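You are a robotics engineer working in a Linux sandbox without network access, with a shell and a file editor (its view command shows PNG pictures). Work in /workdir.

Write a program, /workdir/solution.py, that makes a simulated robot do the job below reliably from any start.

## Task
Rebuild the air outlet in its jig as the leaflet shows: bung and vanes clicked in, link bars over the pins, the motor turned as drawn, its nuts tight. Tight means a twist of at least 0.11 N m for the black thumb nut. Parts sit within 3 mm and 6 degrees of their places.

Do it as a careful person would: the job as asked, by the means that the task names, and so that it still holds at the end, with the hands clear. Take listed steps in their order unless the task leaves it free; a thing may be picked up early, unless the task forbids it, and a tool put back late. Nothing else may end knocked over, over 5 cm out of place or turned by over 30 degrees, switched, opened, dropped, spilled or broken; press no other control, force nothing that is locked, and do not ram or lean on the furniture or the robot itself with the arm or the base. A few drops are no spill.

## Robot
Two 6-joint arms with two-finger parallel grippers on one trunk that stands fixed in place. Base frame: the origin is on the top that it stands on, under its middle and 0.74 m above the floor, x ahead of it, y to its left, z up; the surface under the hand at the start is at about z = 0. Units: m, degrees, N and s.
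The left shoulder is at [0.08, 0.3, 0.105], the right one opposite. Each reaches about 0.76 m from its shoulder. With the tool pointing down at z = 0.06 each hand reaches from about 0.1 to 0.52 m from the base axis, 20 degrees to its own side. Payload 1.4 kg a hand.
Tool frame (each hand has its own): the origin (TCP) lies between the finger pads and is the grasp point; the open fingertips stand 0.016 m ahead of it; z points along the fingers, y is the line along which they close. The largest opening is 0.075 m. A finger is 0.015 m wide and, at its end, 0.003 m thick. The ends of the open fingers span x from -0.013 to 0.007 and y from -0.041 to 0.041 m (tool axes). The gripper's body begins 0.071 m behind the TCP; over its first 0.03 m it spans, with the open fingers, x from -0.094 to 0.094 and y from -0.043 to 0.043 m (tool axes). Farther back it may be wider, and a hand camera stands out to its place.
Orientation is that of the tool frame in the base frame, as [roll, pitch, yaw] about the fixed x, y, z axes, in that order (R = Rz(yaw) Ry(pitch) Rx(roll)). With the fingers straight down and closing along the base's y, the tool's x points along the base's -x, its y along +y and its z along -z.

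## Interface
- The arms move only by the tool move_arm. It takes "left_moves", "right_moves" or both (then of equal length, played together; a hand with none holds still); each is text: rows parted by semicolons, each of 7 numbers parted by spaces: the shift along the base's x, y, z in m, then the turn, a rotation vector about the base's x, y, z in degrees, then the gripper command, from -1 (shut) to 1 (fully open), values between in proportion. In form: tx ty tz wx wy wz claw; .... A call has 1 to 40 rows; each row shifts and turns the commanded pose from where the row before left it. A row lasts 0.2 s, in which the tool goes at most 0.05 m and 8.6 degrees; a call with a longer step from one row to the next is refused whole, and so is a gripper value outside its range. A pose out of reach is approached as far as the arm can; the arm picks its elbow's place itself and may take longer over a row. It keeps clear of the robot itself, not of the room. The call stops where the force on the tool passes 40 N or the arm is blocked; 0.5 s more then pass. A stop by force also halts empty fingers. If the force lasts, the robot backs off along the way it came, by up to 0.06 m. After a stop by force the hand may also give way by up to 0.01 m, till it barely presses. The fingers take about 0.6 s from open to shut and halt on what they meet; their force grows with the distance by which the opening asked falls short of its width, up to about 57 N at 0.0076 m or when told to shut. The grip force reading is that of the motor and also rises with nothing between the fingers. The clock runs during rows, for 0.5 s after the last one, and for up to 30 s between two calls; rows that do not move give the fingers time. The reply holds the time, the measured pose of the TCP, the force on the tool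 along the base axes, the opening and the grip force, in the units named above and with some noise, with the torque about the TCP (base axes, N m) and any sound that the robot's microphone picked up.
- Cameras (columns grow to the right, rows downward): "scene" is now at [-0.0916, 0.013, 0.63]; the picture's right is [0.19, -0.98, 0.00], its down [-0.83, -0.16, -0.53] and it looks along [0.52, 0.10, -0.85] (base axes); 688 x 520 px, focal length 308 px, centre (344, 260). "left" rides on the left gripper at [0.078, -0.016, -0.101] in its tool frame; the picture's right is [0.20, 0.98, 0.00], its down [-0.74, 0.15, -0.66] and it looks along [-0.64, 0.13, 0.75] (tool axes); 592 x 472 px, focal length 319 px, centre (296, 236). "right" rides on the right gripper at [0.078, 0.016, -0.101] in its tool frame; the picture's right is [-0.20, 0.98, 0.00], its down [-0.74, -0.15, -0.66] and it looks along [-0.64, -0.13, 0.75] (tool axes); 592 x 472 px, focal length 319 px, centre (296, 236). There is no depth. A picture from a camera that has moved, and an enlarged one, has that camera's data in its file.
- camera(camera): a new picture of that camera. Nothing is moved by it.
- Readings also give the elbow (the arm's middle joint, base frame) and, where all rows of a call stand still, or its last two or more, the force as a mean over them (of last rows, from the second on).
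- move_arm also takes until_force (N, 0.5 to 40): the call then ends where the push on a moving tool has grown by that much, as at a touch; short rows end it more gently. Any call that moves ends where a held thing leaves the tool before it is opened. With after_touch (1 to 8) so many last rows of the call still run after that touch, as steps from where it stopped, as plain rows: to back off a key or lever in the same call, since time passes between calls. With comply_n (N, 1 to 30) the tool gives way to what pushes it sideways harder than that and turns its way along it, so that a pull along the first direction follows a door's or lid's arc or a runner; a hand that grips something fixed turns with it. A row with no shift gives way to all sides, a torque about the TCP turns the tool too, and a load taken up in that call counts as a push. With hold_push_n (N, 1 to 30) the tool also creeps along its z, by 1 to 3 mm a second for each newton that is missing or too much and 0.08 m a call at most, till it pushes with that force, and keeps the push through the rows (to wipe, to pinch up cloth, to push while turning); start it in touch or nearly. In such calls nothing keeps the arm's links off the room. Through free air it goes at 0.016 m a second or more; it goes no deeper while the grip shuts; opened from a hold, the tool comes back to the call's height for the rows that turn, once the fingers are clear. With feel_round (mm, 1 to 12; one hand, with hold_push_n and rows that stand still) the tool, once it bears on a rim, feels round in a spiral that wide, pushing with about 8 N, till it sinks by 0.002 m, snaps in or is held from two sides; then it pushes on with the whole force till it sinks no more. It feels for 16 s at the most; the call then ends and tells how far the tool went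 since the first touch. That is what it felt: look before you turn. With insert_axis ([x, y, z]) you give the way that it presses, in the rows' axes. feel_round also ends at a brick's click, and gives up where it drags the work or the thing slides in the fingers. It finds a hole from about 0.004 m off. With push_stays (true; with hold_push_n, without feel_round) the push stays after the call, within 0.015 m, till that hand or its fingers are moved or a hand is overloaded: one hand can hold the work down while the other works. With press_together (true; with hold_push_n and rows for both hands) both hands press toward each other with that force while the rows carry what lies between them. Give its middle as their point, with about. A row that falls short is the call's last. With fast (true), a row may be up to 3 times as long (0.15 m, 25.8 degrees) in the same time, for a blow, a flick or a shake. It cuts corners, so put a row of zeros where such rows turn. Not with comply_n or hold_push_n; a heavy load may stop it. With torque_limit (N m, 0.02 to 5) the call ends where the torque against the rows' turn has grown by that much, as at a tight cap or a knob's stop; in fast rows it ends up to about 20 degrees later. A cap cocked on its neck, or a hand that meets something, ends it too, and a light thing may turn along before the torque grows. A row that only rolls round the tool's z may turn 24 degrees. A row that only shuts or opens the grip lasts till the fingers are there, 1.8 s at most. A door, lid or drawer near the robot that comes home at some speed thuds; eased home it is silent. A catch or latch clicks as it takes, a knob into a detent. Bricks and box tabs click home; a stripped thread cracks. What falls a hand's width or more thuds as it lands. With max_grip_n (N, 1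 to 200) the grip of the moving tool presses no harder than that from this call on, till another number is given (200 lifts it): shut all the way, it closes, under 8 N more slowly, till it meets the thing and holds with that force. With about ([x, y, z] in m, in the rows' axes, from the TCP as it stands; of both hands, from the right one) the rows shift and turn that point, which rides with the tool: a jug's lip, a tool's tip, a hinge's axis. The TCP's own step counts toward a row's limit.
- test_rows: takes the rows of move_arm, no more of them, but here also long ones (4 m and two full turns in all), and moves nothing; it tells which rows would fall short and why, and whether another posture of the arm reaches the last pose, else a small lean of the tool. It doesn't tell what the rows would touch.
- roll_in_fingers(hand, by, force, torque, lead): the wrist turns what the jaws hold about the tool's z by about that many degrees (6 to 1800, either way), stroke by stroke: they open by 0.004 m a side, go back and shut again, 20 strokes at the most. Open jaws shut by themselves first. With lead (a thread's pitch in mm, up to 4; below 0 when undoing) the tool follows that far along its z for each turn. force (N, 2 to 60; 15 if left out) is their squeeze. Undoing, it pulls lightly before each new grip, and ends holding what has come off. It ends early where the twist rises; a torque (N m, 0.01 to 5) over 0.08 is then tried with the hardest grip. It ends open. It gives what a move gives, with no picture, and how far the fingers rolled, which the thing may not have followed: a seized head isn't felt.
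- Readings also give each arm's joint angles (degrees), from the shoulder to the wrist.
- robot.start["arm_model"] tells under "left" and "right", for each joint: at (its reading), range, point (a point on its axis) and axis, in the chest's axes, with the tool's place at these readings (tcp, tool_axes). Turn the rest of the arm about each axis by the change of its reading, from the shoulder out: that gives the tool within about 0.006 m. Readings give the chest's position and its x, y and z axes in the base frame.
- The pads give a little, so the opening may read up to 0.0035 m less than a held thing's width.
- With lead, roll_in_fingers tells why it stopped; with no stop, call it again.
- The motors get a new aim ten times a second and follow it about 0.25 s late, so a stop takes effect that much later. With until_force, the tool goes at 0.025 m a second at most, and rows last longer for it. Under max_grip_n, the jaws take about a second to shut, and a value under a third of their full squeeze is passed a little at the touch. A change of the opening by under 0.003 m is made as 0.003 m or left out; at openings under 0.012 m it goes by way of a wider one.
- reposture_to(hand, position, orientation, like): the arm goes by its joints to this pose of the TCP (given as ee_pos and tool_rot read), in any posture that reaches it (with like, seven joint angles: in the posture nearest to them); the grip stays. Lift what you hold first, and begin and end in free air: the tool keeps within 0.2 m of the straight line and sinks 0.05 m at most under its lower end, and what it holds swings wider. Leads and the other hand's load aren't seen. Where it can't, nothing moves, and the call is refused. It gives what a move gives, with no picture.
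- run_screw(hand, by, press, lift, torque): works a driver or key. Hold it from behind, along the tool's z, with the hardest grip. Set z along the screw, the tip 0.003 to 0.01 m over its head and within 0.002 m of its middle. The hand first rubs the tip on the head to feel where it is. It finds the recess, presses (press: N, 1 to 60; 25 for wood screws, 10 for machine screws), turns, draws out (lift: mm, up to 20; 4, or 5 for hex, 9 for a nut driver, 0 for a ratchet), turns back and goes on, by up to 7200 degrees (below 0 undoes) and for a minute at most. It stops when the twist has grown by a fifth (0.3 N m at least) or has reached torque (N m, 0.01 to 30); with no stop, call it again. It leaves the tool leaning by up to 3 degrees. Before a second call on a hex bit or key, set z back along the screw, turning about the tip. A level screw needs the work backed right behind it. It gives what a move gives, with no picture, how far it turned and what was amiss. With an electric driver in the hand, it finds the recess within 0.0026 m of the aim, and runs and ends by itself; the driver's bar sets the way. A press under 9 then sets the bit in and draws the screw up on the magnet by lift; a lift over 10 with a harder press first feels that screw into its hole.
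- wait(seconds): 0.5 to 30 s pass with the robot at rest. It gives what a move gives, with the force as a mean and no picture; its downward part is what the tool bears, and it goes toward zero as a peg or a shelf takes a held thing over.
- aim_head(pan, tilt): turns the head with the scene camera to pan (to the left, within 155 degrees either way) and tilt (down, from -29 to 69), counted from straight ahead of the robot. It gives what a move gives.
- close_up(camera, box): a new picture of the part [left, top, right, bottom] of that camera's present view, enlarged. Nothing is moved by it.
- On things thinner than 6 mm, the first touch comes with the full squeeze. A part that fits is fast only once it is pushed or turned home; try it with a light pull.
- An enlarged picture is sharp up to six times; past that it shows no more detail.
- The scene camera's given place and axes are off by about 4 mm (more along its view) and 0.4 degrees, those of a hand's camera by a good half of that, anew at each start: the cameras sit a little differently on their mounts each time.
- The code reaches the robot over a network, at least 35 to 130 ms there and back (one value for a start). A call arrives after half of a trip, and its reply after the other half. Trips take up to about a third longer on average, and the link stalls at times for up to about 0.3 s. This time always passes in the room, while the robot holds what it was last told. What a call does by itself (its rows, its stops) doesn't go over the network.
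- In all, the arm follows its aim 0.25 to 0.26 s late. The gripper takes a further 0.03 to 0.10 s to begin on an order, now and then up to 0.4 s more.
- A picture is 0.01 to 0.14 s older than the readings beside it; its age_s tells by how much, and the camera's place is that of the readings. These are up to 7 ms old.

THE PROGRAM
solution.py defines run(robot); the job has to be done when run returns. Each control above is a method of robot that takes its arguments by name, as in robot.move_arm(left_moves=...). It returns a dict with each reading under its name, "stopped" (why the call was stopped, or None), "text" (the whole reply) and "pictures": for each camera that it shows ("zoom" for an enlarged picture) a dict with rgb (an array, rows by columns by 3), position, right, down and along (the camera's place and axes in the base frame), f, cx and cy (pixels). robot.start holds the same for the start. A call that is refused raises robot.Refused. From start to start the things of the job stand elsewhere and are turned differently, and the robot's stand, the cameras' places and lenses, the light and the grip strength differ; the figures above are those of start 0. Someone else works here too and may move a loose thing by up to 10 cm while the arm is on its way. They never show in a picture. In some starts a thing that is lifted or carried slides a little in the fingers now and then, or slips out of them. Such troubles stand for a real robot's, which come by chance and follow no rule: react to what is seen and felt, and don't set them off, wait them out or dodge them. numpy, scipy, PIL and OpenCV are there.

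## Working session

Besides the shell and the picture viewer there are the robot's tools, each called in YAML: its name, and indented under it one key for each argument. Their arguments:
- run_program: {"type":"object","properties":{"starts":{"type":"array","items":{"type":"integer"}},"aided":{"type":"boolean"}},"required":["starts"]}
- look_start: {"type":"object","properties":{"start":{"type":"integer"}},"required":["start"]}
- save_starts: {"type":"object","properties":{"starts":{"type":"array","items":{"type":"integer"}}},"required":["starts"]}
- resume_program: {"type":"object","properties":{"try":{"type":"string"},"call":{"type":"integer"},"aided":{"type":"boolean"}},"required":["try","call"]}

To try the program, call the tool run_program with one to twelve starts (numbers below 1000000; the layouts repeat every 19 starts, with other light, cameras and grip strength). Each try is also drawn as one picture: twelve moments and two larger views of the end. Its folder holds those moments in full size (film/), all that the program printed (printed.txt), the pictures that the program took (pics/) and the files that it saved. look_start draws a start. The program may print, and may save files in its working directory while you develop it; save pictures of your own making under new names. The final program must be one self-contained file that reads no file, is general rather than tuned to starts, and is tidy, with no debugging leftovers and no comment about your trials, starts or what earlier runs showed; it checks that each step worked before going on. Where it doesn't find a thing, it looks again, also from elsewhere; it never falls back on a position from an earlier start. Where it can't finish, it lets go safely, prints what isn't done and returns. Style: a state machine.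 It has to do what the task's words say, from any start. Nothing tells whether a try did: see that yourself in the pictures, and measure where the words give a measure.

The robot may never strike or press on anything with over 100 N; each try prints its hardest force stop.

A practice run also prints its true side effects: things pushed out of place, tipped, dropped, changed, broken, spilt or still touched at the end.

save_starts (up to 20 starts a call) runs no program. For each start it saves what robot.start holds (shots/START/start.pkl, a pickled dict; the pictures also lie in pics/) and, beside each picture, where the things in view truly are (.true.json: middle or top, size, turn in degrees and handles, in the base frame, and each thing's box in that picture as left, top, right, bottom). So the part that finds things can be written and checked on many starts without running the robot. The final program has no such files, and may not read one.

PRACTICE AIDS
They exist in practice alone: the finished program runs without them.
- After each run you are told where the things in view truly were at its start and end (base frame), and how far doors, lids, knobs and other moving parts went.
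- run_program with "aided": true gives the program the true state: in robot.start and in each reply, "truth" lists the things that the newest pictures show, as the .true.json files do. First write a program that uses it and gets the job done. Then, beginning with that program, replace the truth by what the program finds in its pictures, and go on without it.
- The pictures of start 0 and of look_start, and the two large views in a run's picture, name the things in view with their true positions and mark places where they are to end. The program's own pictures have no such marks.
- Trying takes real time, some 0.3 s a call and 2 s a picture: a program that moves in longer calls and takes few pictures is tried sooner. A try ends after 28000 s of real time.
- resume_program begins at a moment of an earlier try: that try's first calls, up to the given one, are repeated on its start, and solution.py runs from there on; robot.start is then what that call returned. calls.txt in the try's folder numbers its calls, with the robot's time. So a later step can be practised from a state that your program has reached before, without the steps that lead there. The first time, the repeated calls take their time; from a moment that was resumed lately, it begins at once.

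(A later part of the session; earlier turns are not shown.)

run_program:
  starts: [138,139,140,141,142,143,144,145,146,147,148,149]

```text
start 138: the program ran to its end; ended at 1257 s after 541 calls; force stops 0; side effects: none; picture: runs/042_start138/film.png
truly, at the start (base frame, m): link bar middle [0.306, 0.484, 0.021], turned -71.0 degrees; link bar middle [0.353, 0.5, 0.021], turned -71.0 degrees; swing motor middle [0.456, -0.262, 0.011], turned 32.0 degrees; air vane middle [0.384, 0.352, 0.042], turned -72.0 degrees; air vane middle [0.396, 0.314, 0.042], turned -72.0 degrees; air vane middle [0.408, 0.275, 0.042], turned -72.0 degrees; air vane middle [0.42, 0.237, 0.042], turned -72.0 degrees; air vane middle [0.391, 0.043, 0.042], turned -83.0 degrees; air vane middle [0.396, 0.004, 0.042], turned -83.0 degrees; air vane middle [0.402, -0.036, 0.042], turned -83.0 degrees; air vane middle [0.407, -0.076, 0.042], turned -83.0 degrees; black thumb nut middle [0.157, 0.035, 0.009], turned -89.0 degrees; black thumb nut middle [0.095, -0.018, 0.009], turned -157.0 degrees; drain bung middle [0.463, -0.134, 0.013], turned 147.0 degrees; vane board middle [0.406, 0.296, 0.01], turned -72.0 degrees; motor board middle [0.293, -0.27, 0.01], turned -90.0 degrees
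truly, at the end (base frame, m): link bar middle [0.286, 0.044, 0.065], turned 90.0 degrees; link bar middle [0.287, 0.212, 0.065], turned 90.0 degrees; swing motor middle [0.268, -0.076, 0.021], turned -90.0 degrees; air vane middle [0.264, 0.27, 0.044], turned -90.0 degrees; air vane middle [0.264, 0.232, 0.044], turned -91.0 degrees; air vane middle [0.264, 0.194, 0.044], turned -90.0 degrees; air vane middle [0.264, 0.156, 0.044], turned -90.0 degrees; air vane middle [0.264, 0.102, 0.044], turned -90.0 degrees; air vane middle [0.264, 0.064, 0.044], turned -90.0 degrees; air vane middle [0.264, 0.026, 0.044], turned -90.0 degrees; air vane middle [0.264, -0.012, 0.044], turned -90.0 degrees; black thumb nut middle [0.295, -0.073, 0.034], turned 131.0 degrees; black thumb nut middle [0.241, -0.073, 0.034], turned -106.0 degrees; drain bung middle [0.256, 0.308, 0.024], turned -115.0 degrees; motor board middle [0.293, -0.27, 0.01], turned -90.0 degrees; vane board middle [0.408, 0.296, 0.01], turned -72.0 degrees
The outlet is rebuilt.

start 139: the program ran to its end; ended at 1180 s after 529 calls; force stops 0; side effects: none; picture: runs/042_start139/film.png
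truly, at the start (base frame, m): link bar middle [0.323, 0.397, 0.021], turned -79.0 degrees; link bar middle [0.372, 0.406, 0.021], turned -79.0 degrees; air vane middle [0.42, 0.205, 0.042], turned -83.0 degrees; air vane middle [0.425, 0.165, 0.042], turned -83.0 degrees; air vane middle [0.43, 0.126, 0.042], turned -83.0 degrees; air vane middle [0.435, 0.086, 0.042], turned -83.0 degrees; air vane middle [0.447, -0.122, 0.042], turned -88.0 degrees; air vane middle [0.448, -0.162, 0.042], turned -88.0 degrees; air vane middle [0.449, -0.202, 0.042], turned -88.0 degrees; air vane middle [0.45, -0.242, 0.042], turned -88.0 degrees; black thumb nut middle [0.291, -0.435, 0.017], turned -101.0 degrees; black thumb nut middle [0.531, -0.398, 0.009], turned -64.0 degrees; drain bung middle [0.18, -0.197, 0.013], turned -155.0 degrees; motor board middle [0.343, -0.37, 0.01], turned -90.0 degrees; link board middle [0.347, 0.401, 0.009], turned -79.0 degrees; vane board middle [0.452, -0.182, 0.01], turned -88.0 degrees
truly, at the end (base frame, m): link bar middle [0.335, -0.055, 0.065], turned 90.0 degrees; link bar middle [0.335, 0.113, 0.065], turned 90.0 degrees; swing motor middle [0.318, -0.176, 0.021], turned -90.0 degrees; air vane middle [0.314, 0.17, 0.044], turned -90.0 degrees; air vane middle [0.314, 0.133, 0.044], turned -90.0 degrees; air vane middle [0.314, 0.095, 0.044], turned -90.0 degrees; air vane middle [0.314, 0.057, 0.044], turned -90.0 degrees; air vane middle [0.314, 0.002, 0.044], turned -90.0 degrees; air vane middle [0.314, -0.036, 0.044], turned -90.0 degrees; air vane middle [0.314, -0.074, 0.044], turned -90.0 degrees; air vane middle [0.314, -0.112, 0.044], turned -90.0 degrees; black thumb nut middle [0.291, -0.173, 0.034], turned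 67.0 degrees; black thumb nut middle [0.345, -0.173, 0.034], turned -133.0 degrees; drain bung middle [0.306, 0.208, 0.024], turned -83.0 degrees; motor board middle [0.343, -0.37, 0.01], turned -90.0 degrees; link board middle [0.347, 0.401, 0.009], turned -79.0 degrees
nut 2, plan: no hand can bring it to its place
The outlet is rebuilt.

start 140: the program ran to its end; ended at 611 s after 350 calls; force stops 0; side effects: none; picture: runs/042_start140/film.png
truly, at the start (base frame, m): link bar middle [0.299, 0.346, 0.021], turned -93.0 degrees; link bar middle [0.349, 0.344, 0.021], turned -93.0 degrees; swing motor middle [0.129, -0.45, 0.011], turned -1.0 degrees; air vane middle [0.412, 0.22, 0.042], turned -79.0 degrees; air vane middle [0.419, 0.181, 0.042], turned -79.0 degrees; air vane middle [0.426, 0.141, 0.042], turned -79.0 degrees; air vane middle [0.434, 0.102, 0.042], turned -79.0 degrees; air vane middle [0.479, -0.035, 0.042], turned -105.0 degrees; air vane middle [0.469, -0.074, 0.042], turned -105.0 degrees; air vane middle [0.458, -0.112, 0.042], turned -105.0 degrees; air vane middle [0.448, -0.151, 0.042], turned -105.0 degrees; black thumb nut middle [0.469, -0.29, 0.009], turned -141.0 degrees; black thumb nut middle [0.267, -0.265, 0.009], turned -39.0 degrees; drain bung middle [0.505, -0.243, 0.013], turned -88.0 degrees; link board middle [0.324, 0.345, 0.009], turned -93.0 degrees; motor board middle [0.343, -0.37, 0.01], turned -90.0 degrees
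truly, at the end (base frame, m): link bar middle [0.335, 0.114, 0.065], turned 90.0 degrees; link bar middle [0.336, -0.055, 0.065], turned 90.0 degrees; swing motor middle [0.134, -0.327, 0.011], turned 121.0 degrees; air vane middle [0.314, 0.17, 0.044], turned -90.0 degrees; air vane middle [0.314, 0.132, 0.044], turned -90.0 degrees; air vane middle [0.314, 0.094, 0.044], turned -90.0 degrees; air vane middle [0.314, 0.056, 0.044], turned -90.0 degrees; air vane middle [0.314, 0.002, 0.044], turned -90.0 degrees; air vane middle [0.314, -0.036, 0.044], turned -90.0 degrees; air vane middle [0.314, -0.074, 0.044], turned -90.0 degrees; air vane middle [0.314, -0.112, 0.044], turned -90.0 degrees; black thumb nut middle [0.469, -0.29, 0.009], turned -141.0 degrees; black thumb nut middle [0.267, -0.265, 0.009], turned -39.0 degrees; drain bung middle [0.306, 0.208, 0.024], turned 63.0 degrees; link board middle [0.324, 0.345, 0.009], turned -93.0 degrees; motor board middle [0.343, -0.37, 0.01], turned -90.0 degrees
motor, insert: stopped in row 13 (right hand): the held thing left the tool; the commanded pose is now the measured one
motor, plan: no hand can bring it to its place
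motor, plan: no hand can bring it to its place
motor, plan: no hand can bring it to its place
motor, plan: no hand can bring it to its place
motor, plan: no hand can bring it to its place
motor, plan: no hand can bring it to its place
motor, plan: no hand can bring it to its place
Not done: motor, nut 1, nut 2

start 141: the program ran to its end; ended at 1350 s after 580 calls; force stops 0; side effects: none; picture: runs/042_start141/film.png
truly, at the start (base frame, m): link bar middle [0.23, 0.424, 0.021], turned -111.0 degrees; link bar middle [0.277, 0.406, 0.021], turned -111.0 degrees; swing motor middle [0.183, -0.276, 0.011], turned -40.0 degrees; air vane middle [0.484, 0.26, 0.042], turned -85.0 degrees; air vane middle [0.488, 0.22, 0.042], turned -85.0 degrees; air vane middle [0.491, 0.181, 0.042], turned -85.0 degrees; air vane middle [0.495, 0.141, 0.042], turned -85.0 degrees; air vane middle [0.44, -0.034, 0.042], turned -65.0 degrees; air vane middle [0.456, -0.071, 0.042], turned -65.0 degrees; air vane middle [0.473, -0.107, 0.042], turned -65.0 degrees; air vane middle [0.49, -0.143, 0.042], turned -65.0 degrees; black thumb nut middle [0.466, -0.294, 0.009], turned -172.0 degrees; black thumb nut middle [0.243, -0.395, 0.009], turned -148.0 degrees; drain bung middle [0.416, -0.217, 0.013], turned -50.0 degrees; motor board middle [0.343, -0.37, 0.01], turned -90.0 degrees; vane board middle [0.493, 0.201, 0.01], turned -85.0 degrees
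truly, at the end (base frame, m): link bar middle [0.335, 0.112, 0.065], turned 90.0 degrees; link bar middle [0.337, -0.056, 0.065], turned 90.0 degrees; swing motor middle [0.317, -0.176, 0.021], turned -90.0 degrees; air vane middle [0.314, 0.17, 0.044], turned -90.0 degrees; air vane middle [0.314, 0.132, 0.044], turned -90.0 degrees; air vane middle [0.314, 0.094, 0.044], turned -90.0 degrees; air vane middle [0.314, 0.056, 0.044], turned -90.0 degrees; air vane middle [0.314, 0.002, 0.044], turned -90.0 degrees; air vane middle [0.314, -0.036, 0.044], turned -90.0 degrees; air vane middle [0.314, -0.074, 0.044], turned -90.0 degrees; air vane middle [0.314, -0.112, 0.044], turned -90.0 degrees; black thumb nut middle [0.345, -0.173, 0.034], turned -156.0 degrees; black thumb nut middle [0.291, -0.173, 0.034], turned 93.0 degrees; drain bung middle [0.306, 0.208, 0.024], turned 19.0 degrees; motor board middle [0.343, -0.37, 0.01], turned -90.0 degrees; link board middle [0.254, 0.415, 0.009], turned -111.0 degrees
The outlet is rebuilt.

start 142: the program ran to its end; ended at 1220 s after 541 calls; force stops 0; side effects: none; picture: runs/042_start142/film.png
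truly, at the start (base frame, m): link bar middle [0.342, 0.396, 0.021], turned -79.0 degrees; link bar middle [0.392, 0.406, 0.021], turned -79.0 degrees; swing motor middle [0.59, -0.401, 0.011], turned 32.0 degrees; air vane middle [0.43, 0.206, 0.042], turned -78.0 degrees; air vane middle [0.438, 0.167, 0.042], turned -78.0 degrees; air vane middle [0.446, 0.128, 0.042], turned -78.0 degrees; air vane middle [0.454, 0.089, 0.042], turned -78.0 degrees; air vane middle [0.412, -0.045, 0.042], turned -76.0 degrees; air vane middle [0.422, -0.083, 0.042], turned -76.0 degrees; air vane middle [0.432, -0.122, 0.042], turned -76.0 degrees; air vane middle [0.442, -0.161, 0.042], turned -76.0 degrees; black thumb nut middle [0.468, -0.276, 0.009], turned 58.0 degrees; black thumb nut middle [0.249, -0.31, 0.009], turned -93.0 degrees; drain bung middle [0.58, -0.258, 0.013], turned 73.0 degrees; motor board middle [0.343, -0.37, 0.01], turned -90.0 degrees; link board middle [0.367, 0.401, 0.009], turned -79.0 degrees
truly, at the end (base frame, m): link bar middle [0.337, -0.056, 0.065], turned 90.0 degrees; link bar middle [0.335, 0.112, 0.065], turned -90.0 degrees; swing motor middle [0.319, -0.177, 0.021], turned -90.0 degrees; air vane middle [0.314, 0.17, 0.044], turned -90.0 degrees; air vane middle [0.314, 0.132, 0.044], turned -90.0 degrees; air vane middle [0.314, 0.094, 0.044], turned -90.0 degrees; air vane middle [0.314, 0.056, 0.044], turned -90.0 degrees; air vane middle [0.314, 0.002, 0.044], turned -90.0 degrees; air vane middle [0.314, -0.036, 0.044], turned -90.0 degrees; air vane middle [0.314, -0.074, 0.044], turned -90.0 degrees; air vane middle [0.314, -0.112, 0.044], turned -90.0 degrees; black thumb nut middle [0.345, -0.173, 0.034], turned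 -116.0 degrees; black thumb nut middle [0.291, -0.173, 0.034], turned 127.0 degrees; drain bung middle [0.306, 0.208, 0.024], turned 146.0 degrees; motor board middle [0.343, -0.37, 0.01], turned -90.0 degrees; link board middle [0.367, 0.401, 0.009], turned -79.0 degrees
The outlet is rebuilt.

start 143: the program ran to its end; ended at 1289 s after 572 calls; force stops 0; side effects: none; picture: runs/042_start143/film.png
truly, at the start (base frame, m): link bar middle [0.231, 0.437, 0.021], turned -118.0 degrees; swing motor middle [0.166, -0.253, 0.011], turned 0.0 degrees; air vane middle [0.424, 0.373, 0.042], turned -87.0 degrees; air vane middle [0.426, 0.333, 0.042], turned -87.0 degrees; air vane middle [0.428, 0.293, 0.042], turned -87.0 degrees; air vane middle [0.431, 0.253, 0.042], turned -87.0 degrees; air vane middle [0.454, 0.018, 0.042], turned -83.0 degrees; air vane middle [0.459, -0.022, 0.042], turned -83.0 degrees; air vane middle [0.463, -0.062, 0.042], turned -83.0 degrees; air vane middle [0.468, -0.101, 0.042], turned -83.0 degrees; black thumb nut middle [0.451, -0.284, 0.017], turned 102.0 degrees; black thumb nut middle [0.551, -0.093, 0.009], turned -78.0 degrees; motor board middle [0.396, -0.285, 0.01], turned -86.0 degrees; vane board middle [0.431, 0.313, 0.01], turned -87.0 degrees; outlet frame middle [0.318, 0.105, 0.022], turned -90.0 degrees; link board middle [0.209, 0.448, 0.009], turned -118.0 degrees
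truly, at the end (base frame, m): link bar middle [0.336, 0.212, 0.065], turned 90.0 degrees; link bar middle [0.336, 0.044, 0.065], turned 90.0 degrees; swing motor middle [0.318, -0.077, 0.021], turned -90.0 degrees; air vane middle [0.314, 0.27, 0.044], turned -90.0 degrees; air vane middle [0.314, 0.232, 0.044], turned -90.0 degrees; air vane middle [0.314, 0.194, 0.044], turned -90.0 degrees; air vane middle [0.314, 0.156, 0.044], turned -90.0 degrees; air vane middle [0.314, 0.102, 0.044], turned -90.0 degrees; air vane middle [0.314, 0.064, 0.044], turned -90.0 degrees; air vane middle [0.314, 0.026, 0.044], turned -90.0 degrees; air vane middle [0.314, -0.012, 0.044], turned -90.0 degrees; black thumb nut middle [0.291, -0.073, 0.034], turned 129.0 degrees; black thumb nut middle [0.345, -0.073, 0.034], turned -73.0 degrees; drain bung middle [0.306, 0.308, 0.024], turned 27.0 degrees; motor board middle [0.396, -0.285, 0.01], turned -86.0 degrees; vane board middle [0.432, 0.313, 0.01], turned -87.0 degrees
nut 2, plan: no hand can bring it to its place
The outlet is rebuilt.

start 144: the program ran to its end; ended at 1186 s after 519 calls; force stops 0; side effects: none; picture: runs/042_start144/film.png
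truly, at the start (base frame, m): link bar middle [0.234, 0.343, 0.021], turned -74.0 degrees; link bar middle [0.282, 0.357, 0.021], turned -74.0 degrees; swing motor middle [0.307, -0.333, 0.016], turned -39.0 degrees; air vane middle [0.372, 0.1, 0.042], turned -83.0 degrees; air vane middle [0.376, 0.061, 0.042], turned -83.0 degrees; air vane middle [0.381, 0.021, 0.042], turned -83.0 degrees; air vane middle [0.385, -0.019, 0.042], turned -83.0 degrees; air vane middle [0.397, -0.204, 0.042], turned -84.0 degrees; air vane middle [0.401, -0.244, 0.042], turned -84.0 degrees; air vane middle [0.405, -0.284, 0.042], turned -84.0 degrees; air vane middle [0.409, -0.323, 0.042], turned -84.0 degrees; black thumb nut middle [0.091, -0.428, 0.009], turned -4.0 degrees; black thumb nut middle [0.425, -0.549, 0.009], turned -36.0 degrees; drain bung middle [0.404, -0.462, 0.013], turned -21.0 degrees; vane board middle [0.407, -0.263, 0.01], turned -84.0 degrees; link board middle [0.258, 0.35, 0.009], turned -74.0 degrees
truly, at the end (base frame, m): link bar middle [0.285, -0.106, 0.065], turned -90.0 degrees; link bar middle [0.285, 0.062, 0.065], turned 90.0 degrees; swing motor middle [0.268, -0.226, 0.021], turned -90.0 degrees; air vane middle [0.264, 0.12, 0.044], turned -90.0 degrees; air vane middle [0.264, 0.082, 0.044], turned -90.0 degrees; air vane middle [0.264, 0.044, 0.044], turned -90.0 degrees; air vane middle [0.264, 0.006, 0.044], turned -90.0 degrees; air vane middle [0.264, -0.048, 0.044], turned -90.0 degrees; air vane middle [0.264, -0.086, 0.044], turned -90.0 degrees; air vane middle [0.264, -0.124, 0.044], turned -90.0 degrees; air vane middle [0.264, -0.162, 0.044], turned -90.0 degrees; black thumb nut middle [0.295, -0.223, 0.034], turned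 -125.0 degrees; black thumb nut middle [0.241, -0.223, 0.034], turned -145.0 degrees; drain bung middle [0.256, 0.158, 0.024], turned 68.0 degrees; link board middle [0.258, 0.35, 0.009], turned -74.0 degrees; motor board middle [0.293, -0.422, 0.01], turned -89.0 degrees
The outlet is rebuilt.

start 145: the program ran to its end; ended at 1394 s after 617 calls; force stops 0; side effects: none; picture: runs/042_start145/film.png
truly, at the start (base frame, m): link bar middle [0.425, 0.285, 0.021], turned -92.0 degrees; link bar middle [0.475, 0.283, 0.021], turned -92.0 degrees; air vane middle [0.439, 0.122, 0.042], turned -85.0 degrees; air vane middle [0.443, 0.082, 0.042], turned -85.0 degrees; air vane middle [0.446, 0.042, 0.042], turned -85.0 degrees; air vane middle [0.45, 0.002, 0.042], turned -85.0 degrees; air vane middle [0.408, -0.183, 0.042], turned -79.0 degrees; air vane middle [0.416, -0.223, 0.042], turned -79.0 degrees; air vane middle [0.424, -0.262, 0.042], turned -79.0 degrees; air vane middle [0.431, -0.301, 0.042], turned -79.0 degrees; black thumb nut middle [0.204, -0.027, 0.009], turned 156.0 degrees; black thumb nut middle [0.52, -0.494, 0.009], turned 166.0 degrees; drain bung middle [0.106, -0.171, 0.013], turned 163.0 degrees; link board middle [0.45, 0.284, 0.009], turned -92.0 degrees; vane board middle [0.424, -0.242, 0.01], turned -79.0 degrees; motor board middle [0.343, -0.47, 0.01], turned -90.0 degrees
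truly, at the end (base frame, m): link bar middle [0.335, 0.013, 0.065], turned 90.0 degrees; link bar middle [0.335, -0.156, 0.065], turned -90.0 degrees; swing motor middle [0.317, -0.276, 0.021], turned -90.0 degrees; air vane middle [0.314, 0.07, 0.044], turned -90.0 degrees; air vane middle [0.314, 0.032, 0.044], turned -90.0 degrees; air vane middle [0.314, -0.006, 0.044], turned -90.0 degrees; air vane middle [0.314, -0.044, 0.044], turned -90.0 degrees; air vane middle [0.314, -0.098, 0.044], turned -90.0 degrees; air vane middle [0.314, -0.136, 0.044], turned -90.0 degrees; air vane middle [0.314, -0.174, 0.044], turned -89.0 degrees; air vane middle [0.314, -0.212, 0.044], turned -90.0 degrees; black thumb nut middle [0.345, -0.273, 0.034], turned -157.0 degrees; black thumb nut middle [0.291, -0.273, 0.034], turned 162.0 degrees; drain bung middle [0.306, 0.108, 0.024], turned 59.0 degrees; vane board middle [0.424, -0.241, 0.01], turned -79.0 degrees; link board middle [0.45, 0.284, 0.009], turned -92.0 degrees
The outlet is rebuilt.

start 146: the program ran to its end; ended at 1376 s after 602 calls; force stops 0; side effects: none; picture: runs/042_start146/film.png
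truly, at the start (base frame, m): link bar middle [0.297, 0.283, 0.021], turned -91.0 degrees; link bar middle [0.347, 0.281, 0.021], turned -91.0 degrees; swing motor middle [0.558, -0.482, 0.011], turned 140.0 degrees; air vane middle [0.458, 0.184, 0.042], turned -100.0 degrees; air vane middle [0.451, 0.145, 0.042], turned -100.0 degrees; air vane middle [0.444, 0.105, 0.042], turned -100.0 degrees; air vane middle [0.437, 0.066, 0.042], turned -100.0 degrees; air vane middle [0.432, -0.135, 0.042], turned -75.0 degrees; air vane middle [0.443, -0.173, 0.042], turned -75.0 degrees; air vane middle [0.453, -0.212, 0.042], turned -75.0 degrees; air vane middle [0.464, -0.25, 0.042], turned -75.0 degrees; black thumb nut middle [0.242, -0.465, 0.009], turned -52.0 degrees; black thumb nut middle [0.237, -0.366, 0.009], turned -115.0 degrees; drain bung middle [0.333, -0.462, 0.021], turned -133.0 degrees; link board middle [0.322, 0.282, 0.009], turned -91.0 degrees; vane board middle [0.452, -0.191, 0.01], turned -75.0 degrees
truly, at the end (base frame, m): link bar middle [0.335, -0.155, 0.065], turned 90.0 degrees; link bar middle [0.337, 0.012, 0.065], turned 90.0 degrees; swing motor middle [0.317, -0.276, 0.021], turned -90.0 degrees; air vane middle [0.314, 0.07, 0.044], turned -90.0 degrees; air vane middle [0.314, 0.032, 0.044], turned -90.0 degrees; air vane middle [0.314, -0.006, 0.044], turned -90.0 degrees; air vane middle [0.314, -0.044, 0.044], turned -90.0 degrees; air vane middle [0.314, -0.098, 0.044], turned -90.0 degrees; air vane middle [0.314, -0.136, 0.044], turned -90.0 degrees; air vane middle [0.314, -0.174, 0.044], turned -90.0 degrees; air vane middle [0.314, -0.212, 0.044], turned -90.0 degrees; black thumb nut middle [0.291, -0.273,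 0.034], turned -150.0 degrees; black thumb nut middle [0.345, -0.273, 0.034], turned -137.0 degrees; drain bung middle [0.306, 0.108, 0.024], turned 57.0 degrees; link board middle [0.322, 0.282, 0.009], turned -91.0 degrees; vane board middle [0.453, -0.192, 0.01], turned -75.0 degrees
The outlet is rebuilt.

start 147: the program ran to its end; ended at 1156 s after 539 calls; force stops 0; side effects: none; picture: runs/042_start147/film.png
truly, at the start (base frame, m): link bar middle [0.38, 0.409, 0.021], turned -61.0 degrees; link bar middle [0.424, 0.433, 0.021], turned -61.0 degrees; swing motor middle [0.273, -0.403, 0.019], turned -100.0 degrees; air vane middle [0.436, 0.167, 0.042], turned -80.0 degrees; air vane middle [0.443, 0.127, 0.042], turned -80.0 degrees; air vane middle [0.451, 0.088, 0.042], turned -80.0 degrees; air vane middle [0.458, 0.048, 0.042], turned -80.0 degrees; air vane middle [0.459, -0.111, 0.042], turned -106.0 degrees; air vane middle [0.448, -0.149, 0.042], turned -106.0 degrees; air vane middle [0.436, -0.188, 0.042], turned -106.0 degrees; air vane middle [0.425, -0.226, 0.042], turned -106.0 degrees; black thumb nut middle [0.332, -0.39, 0.009], turned 49.0 degrees; black thumb nut middle [0.493, -0.362, 0.009], turned -39.0 degrees; drain bung middle [0.266, -0.479, 0.013], turned -32.0 degrees; link board middle [0.402, 0.421, 0.009], turned -61.0 degrees; vane board middle [0.446, -0.17, 0.01], turned -106.0 degrees
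truly, at the end (base frame, m): link bar middle [0.335, -0.055, 0.065], turned 90.0 degrees; link bar middle [0.335, 0.113, 0.065], turned -90.0 degrees; swing motor middle [0.318, -0.176, 0.021], turned -90.0 degrees; air vane middle [0.314, 0.17, 0.044], turned -90.0 degrees; air vane middle [0.314, 0.132, 0.044], turned -90.0 degrees; air vane middle [0.314, 0.094, 0.044], turned -90.0 degrees; air vane middle [0.314, 0.056, 0.044], turned -90.0 degrees; air vane middle [0.314, 0.002, 0.044], turned -90.0 degrees; air vane middle [0.314, -0.036, 0.044], turned -90.0 degrees; air vane middle [0.314, -0.074, 0.044], turned -90.0 degrees; air vane middle [0.314, -0.112, 0.044], turned -90.0 degrees; black thumb nut middle [0.291, -0.173, 0.034], turned 119.0 degrees; black thumb nut middle [0.345, -0.173, 0.034], turned -98.0 degrees; drain bung middle [0.306, 0.208, 0.024], turned -87.0 degrees; motor board middle [0.229, -0.335, 0.01], turned -81.0 degrees; link board middle [0.402, 0.421, 0.009], turned -61.0 degrees
The outlet is rebuilt.

start 148: the program ran to its end; ended at 1169 s after 535 calls; force stops 0; side effects: none; picture: runs/042_start148/film.png
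truly, at the start (base frame, m): link bar middle [0.203, 0.423, 0.021], turned -98.0 degrees; link bar middle [0.253, 0.416, 0.021], turned -98.0 degrees; swing motor middle [0.192, -0.314, 0.011], turned -72.0 degrees; air vane middle [0.431, 0.275, 0.042], turned -88.0 degrees; air vane middle [0.432, 0.235, 0.042], turned -88.0 degrees; air vane middle [0.433, 0.195, 0.042], turned -88.0 degrees; air vane middle [0.434, 0.156, 0.042], turned -88.0 degrees; air vane middle [0.421, -0.123, 0.042], turned -98.0 degrees; air vane middle [0.416, -0.162, 0.042], turned -98.0 degrees; air vane middle [0.411, -0.202, 0.042], turned -98.0 degrees; air vane middle [0.405, -0.242, 0.042], turned -98.0 degrees; black thumb nut middle [0.521, -0.243, 0.009], turned 44.0 degrees; black thumb nut middle [0.293, -0.506, 0.009], turned -10.0 degrees; drain bung middle [0.14, -0.118, 0.013], turned -109.0 degrees; vane board middle [0.436, 0.216, 0.01], turned -88.0 degrees; motor board middle [0.343, -0.37, 0.01], turned -90.0 degrees
truly, at the end (base frame, m): link bar middle [0.336, 0.112, 0.065], turned 90.0 degrees; link bar middle [0.336, -0.056, 0.065], turned 90.0 degrees; swing motor middle [0.317, -0.177, 0.021], turned -90.0 degrees; air vane middle [0.314, 0.17, 0.044], turned -90.0 degrees; air vane middle [0.314, 0.132, 0.044], turned -90.0 degrees; air vane middle [0.314, 0.094, 0.044], turned -90.0 degrees; air vane middle [0.314, 0.056, 0.044], turned -90.0 degrees; air vane middle [0.314, 0.002, 0.044], turned -90.0 degrees; air vane middle [0.314, -0.036, 0.044], turned -90.0 degrees; air vane middle [0.314, -0.074, 0.044], turned -90.0 degrees; air vane middle [0.314, -0.112, 0.044], turned -90.0 degrees; black thumb nut middle [0.345, -0.173, 0.034], turned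 -112.0 degrees; black thumb nut middle [0.291, -0.173, 0.034], turned 124.0 degrees; drain bung middle [0.306, 0.208, 0.024], turned -24.0 degrees; motor board middle [0.343, -0.37, 0.01], turned -90.0 degrees; link board middle [0.228, 0.42, 0.009], turned -98.0 degrees
The outlet is rebuilt.

start 149: the program ran to its end; ended at 1211 s after 519 calls; force stops 0; side effects: none; picture: runs/042_start149/film.png
truly, at the start (base frame, m): link bar middle [0.279, 0.404, 0.021], turned -79.0 degrees; link bar middle [0.328, 0.413, 0.021], turned -79.0 degrees; swing motor middle [0.536, -0.194, 0.011], turned 58.0 degrees; air vane middle [0.368, 0.259, 0.042], turned -87.0 degrees; air vane middle [0.37, 0.219, 0.042], turned -87.0 degrees; air vane middle [0.372, 0.179, 0.042], turned -87.0 degrees; air vane middle [0.375, 0.139, 0.042], turned -87.0 degrees; air vane middle [0.376, -0.123, 0.042], turned -84.0 degrees; air vane middle [0.38, -0.162, 0.042], turned -84.0 degrees; air vane middle [0.384, -0.202, 0.042], turned -84.0 degrees; air vane middle [0.388, -0.242, 0.042], turned -84.0 degrees; black thumb nut middle [0.345, -0.332, 0.009], turned -19.0 degrees; black thumb nut middle [0.445, -0.464, 0.009], turned -22.0 degrees; drain bung middle [0.195, -0.346, 0.021], turned 72.0 degrees; vane board middle [0.375, 0.2, 0.01], turned -87.0 degrees; vane board middle [0.386, -0.182, 0.01], turned -84.0 degrees
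truly, at the end (base frame, m): link bar middle [0.285, -0.056, 0.065], turned 90.0 degrees; link bar middle [0.285, 0.113, 0.065], turned 90.0 degrees; swing motor middle [0.268, -0.177, 0.021], turned -90.0 degrees; air vane middle [0.264, 0.17, 0.044], turned -90.0 degrees; air vane middle [0.264, 0.132, 0.044], turned -90.0 degrees; air vane middle [0.264, 0.094, 0.044], turned -90.0 degrees; air vane middle [0.264, 0.056, 0.044], turned -90.0 degrees; air vane middle [0.264, 0.002, 0.044], turned -90.0 degrees; air vane middle [0.264, -0.036, 0.044], turned -90.0 degrees; air vane middle [0.264, -0.074, 0.044], turned -90.0 degrees; air vane middle [0.264, -0.112, 0.044], turned -89.0 degrees; black thumb nut middle [0.295, -0.173, 0.034], turned -146.0 degrees; black thumb nut middle [0.241, -0.173, 0.034], turned -133.0 degrees; drain bung middle [0.256, 0.208, 0.024], turned -123.0 degrees; motor board middle [0.208, -0.338, 0.01], turned -118.0 degrees; link board middle [0.303, 0.409, 0.009], turned -79.0 degrees
The outlet is rebuilt.
```

```bash
cd /workdir; cmp solution.py tmp/solution_042.py && echo same; grep -n "#" solution.py | grep -v -- "# --" | cut -c1-140; grep -n -i -E "\b(trial|run0|start [0-9]|layout|debug|earlier)" solution.py; grep -n "print(" solution.py | cut -c1-130
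```

```text
same
317:# The frame's axes: origin on the table under its middle, x toward its back wall,
318:# y toward the drain hole, z up.
357:# A vane's axes: origin under its collar, in the middle of the tongue; x toward its pin.
375:# A link bar lies along its y.  The motor's ears lie along its x, its plug on its -y side.
392:# The bung and a nut stand on their origin, as they do when fitted.
400:# The wooden boards that the parts come on, and the leaflet, which leans back.
420:# A finger from its root to its tip: z, the near and far x, and the inner and outer y.
439:# Balls (x, y, z, radius) that cover the left arm's links when it stands upright, and its gripper.
451:# The robot turns an arm aside before it enters these balls round the mast and the arms' feet.
479:# The ranges of lightness, blueness and greenness (logarithms) that make up each colour.
1374:# The leaflet's steps, in their order: what goes where in the frame's axes.
1375:# A nut is put on where its thread begins, and wound down from there.
1555:    # Among an arm's balls: those of its foot and upper arm, those of its hand, those that the robot
1556:    # itself guards, and how much slimmer it takes the links, the gripper, the camera and the fingers.
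2009:                print("%s, %s: %s" % (self.step.name, state.name.lower(), trouble))
2224:        print("%s: it is not where it was" % self.step.name)
2367:                print("%s: it clicked in, but the pictures do not bear that out" % step.name)
2379:            print("%s: it sits in its place, but no click was heard" % step.name)
2479:                print("the %s arm is not parked: %s" % (arm.side, trouble))
2481:        print("Not done: " + ", ".join(left) if left else "The outlet is rebuilt.")
```

View /workdir/runs/042_start140/film.png

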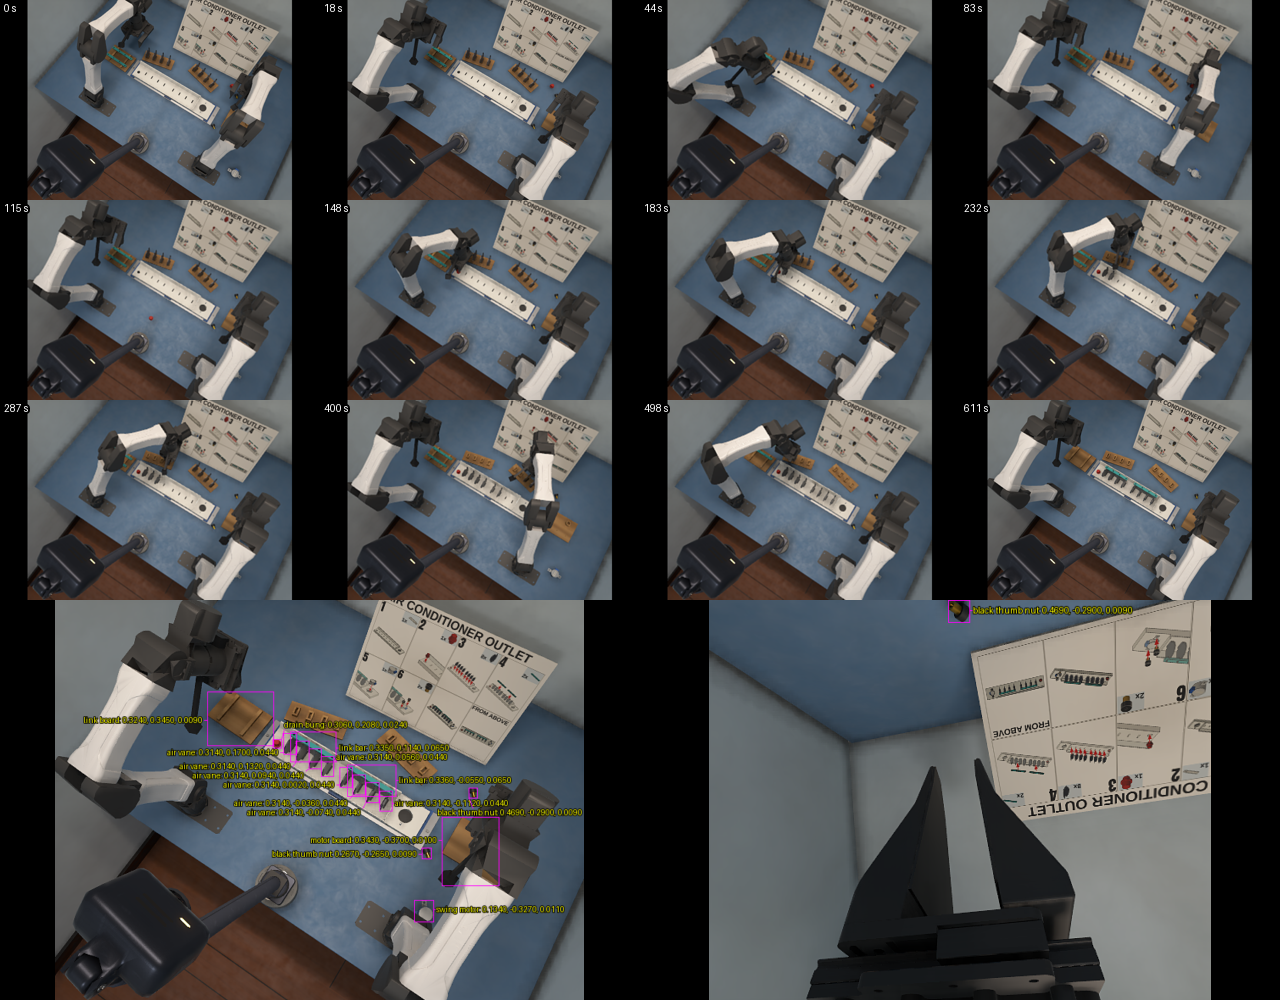

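View /workdir/runs/042_start149/film.png

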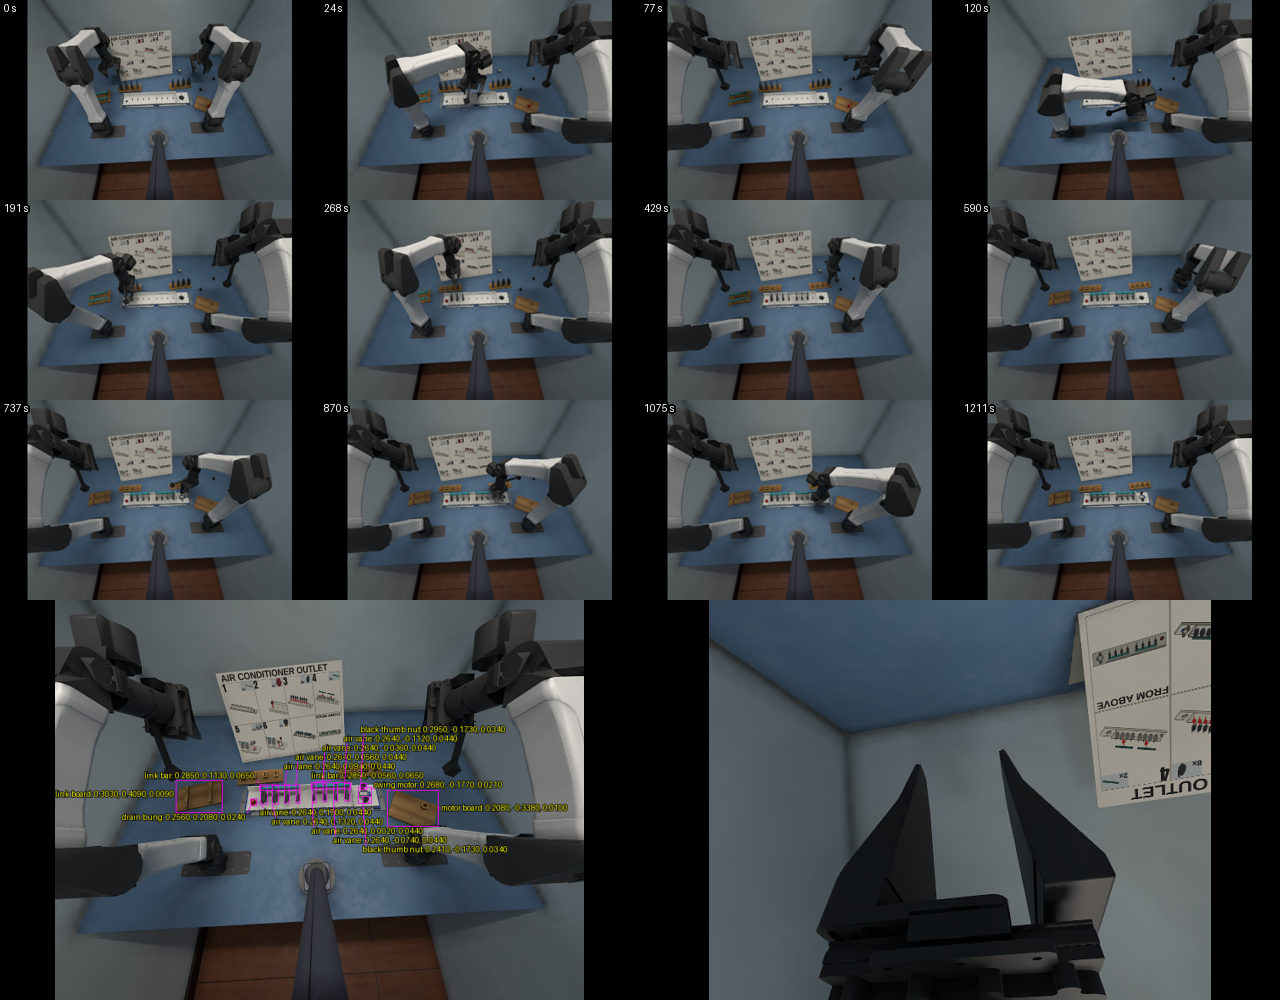

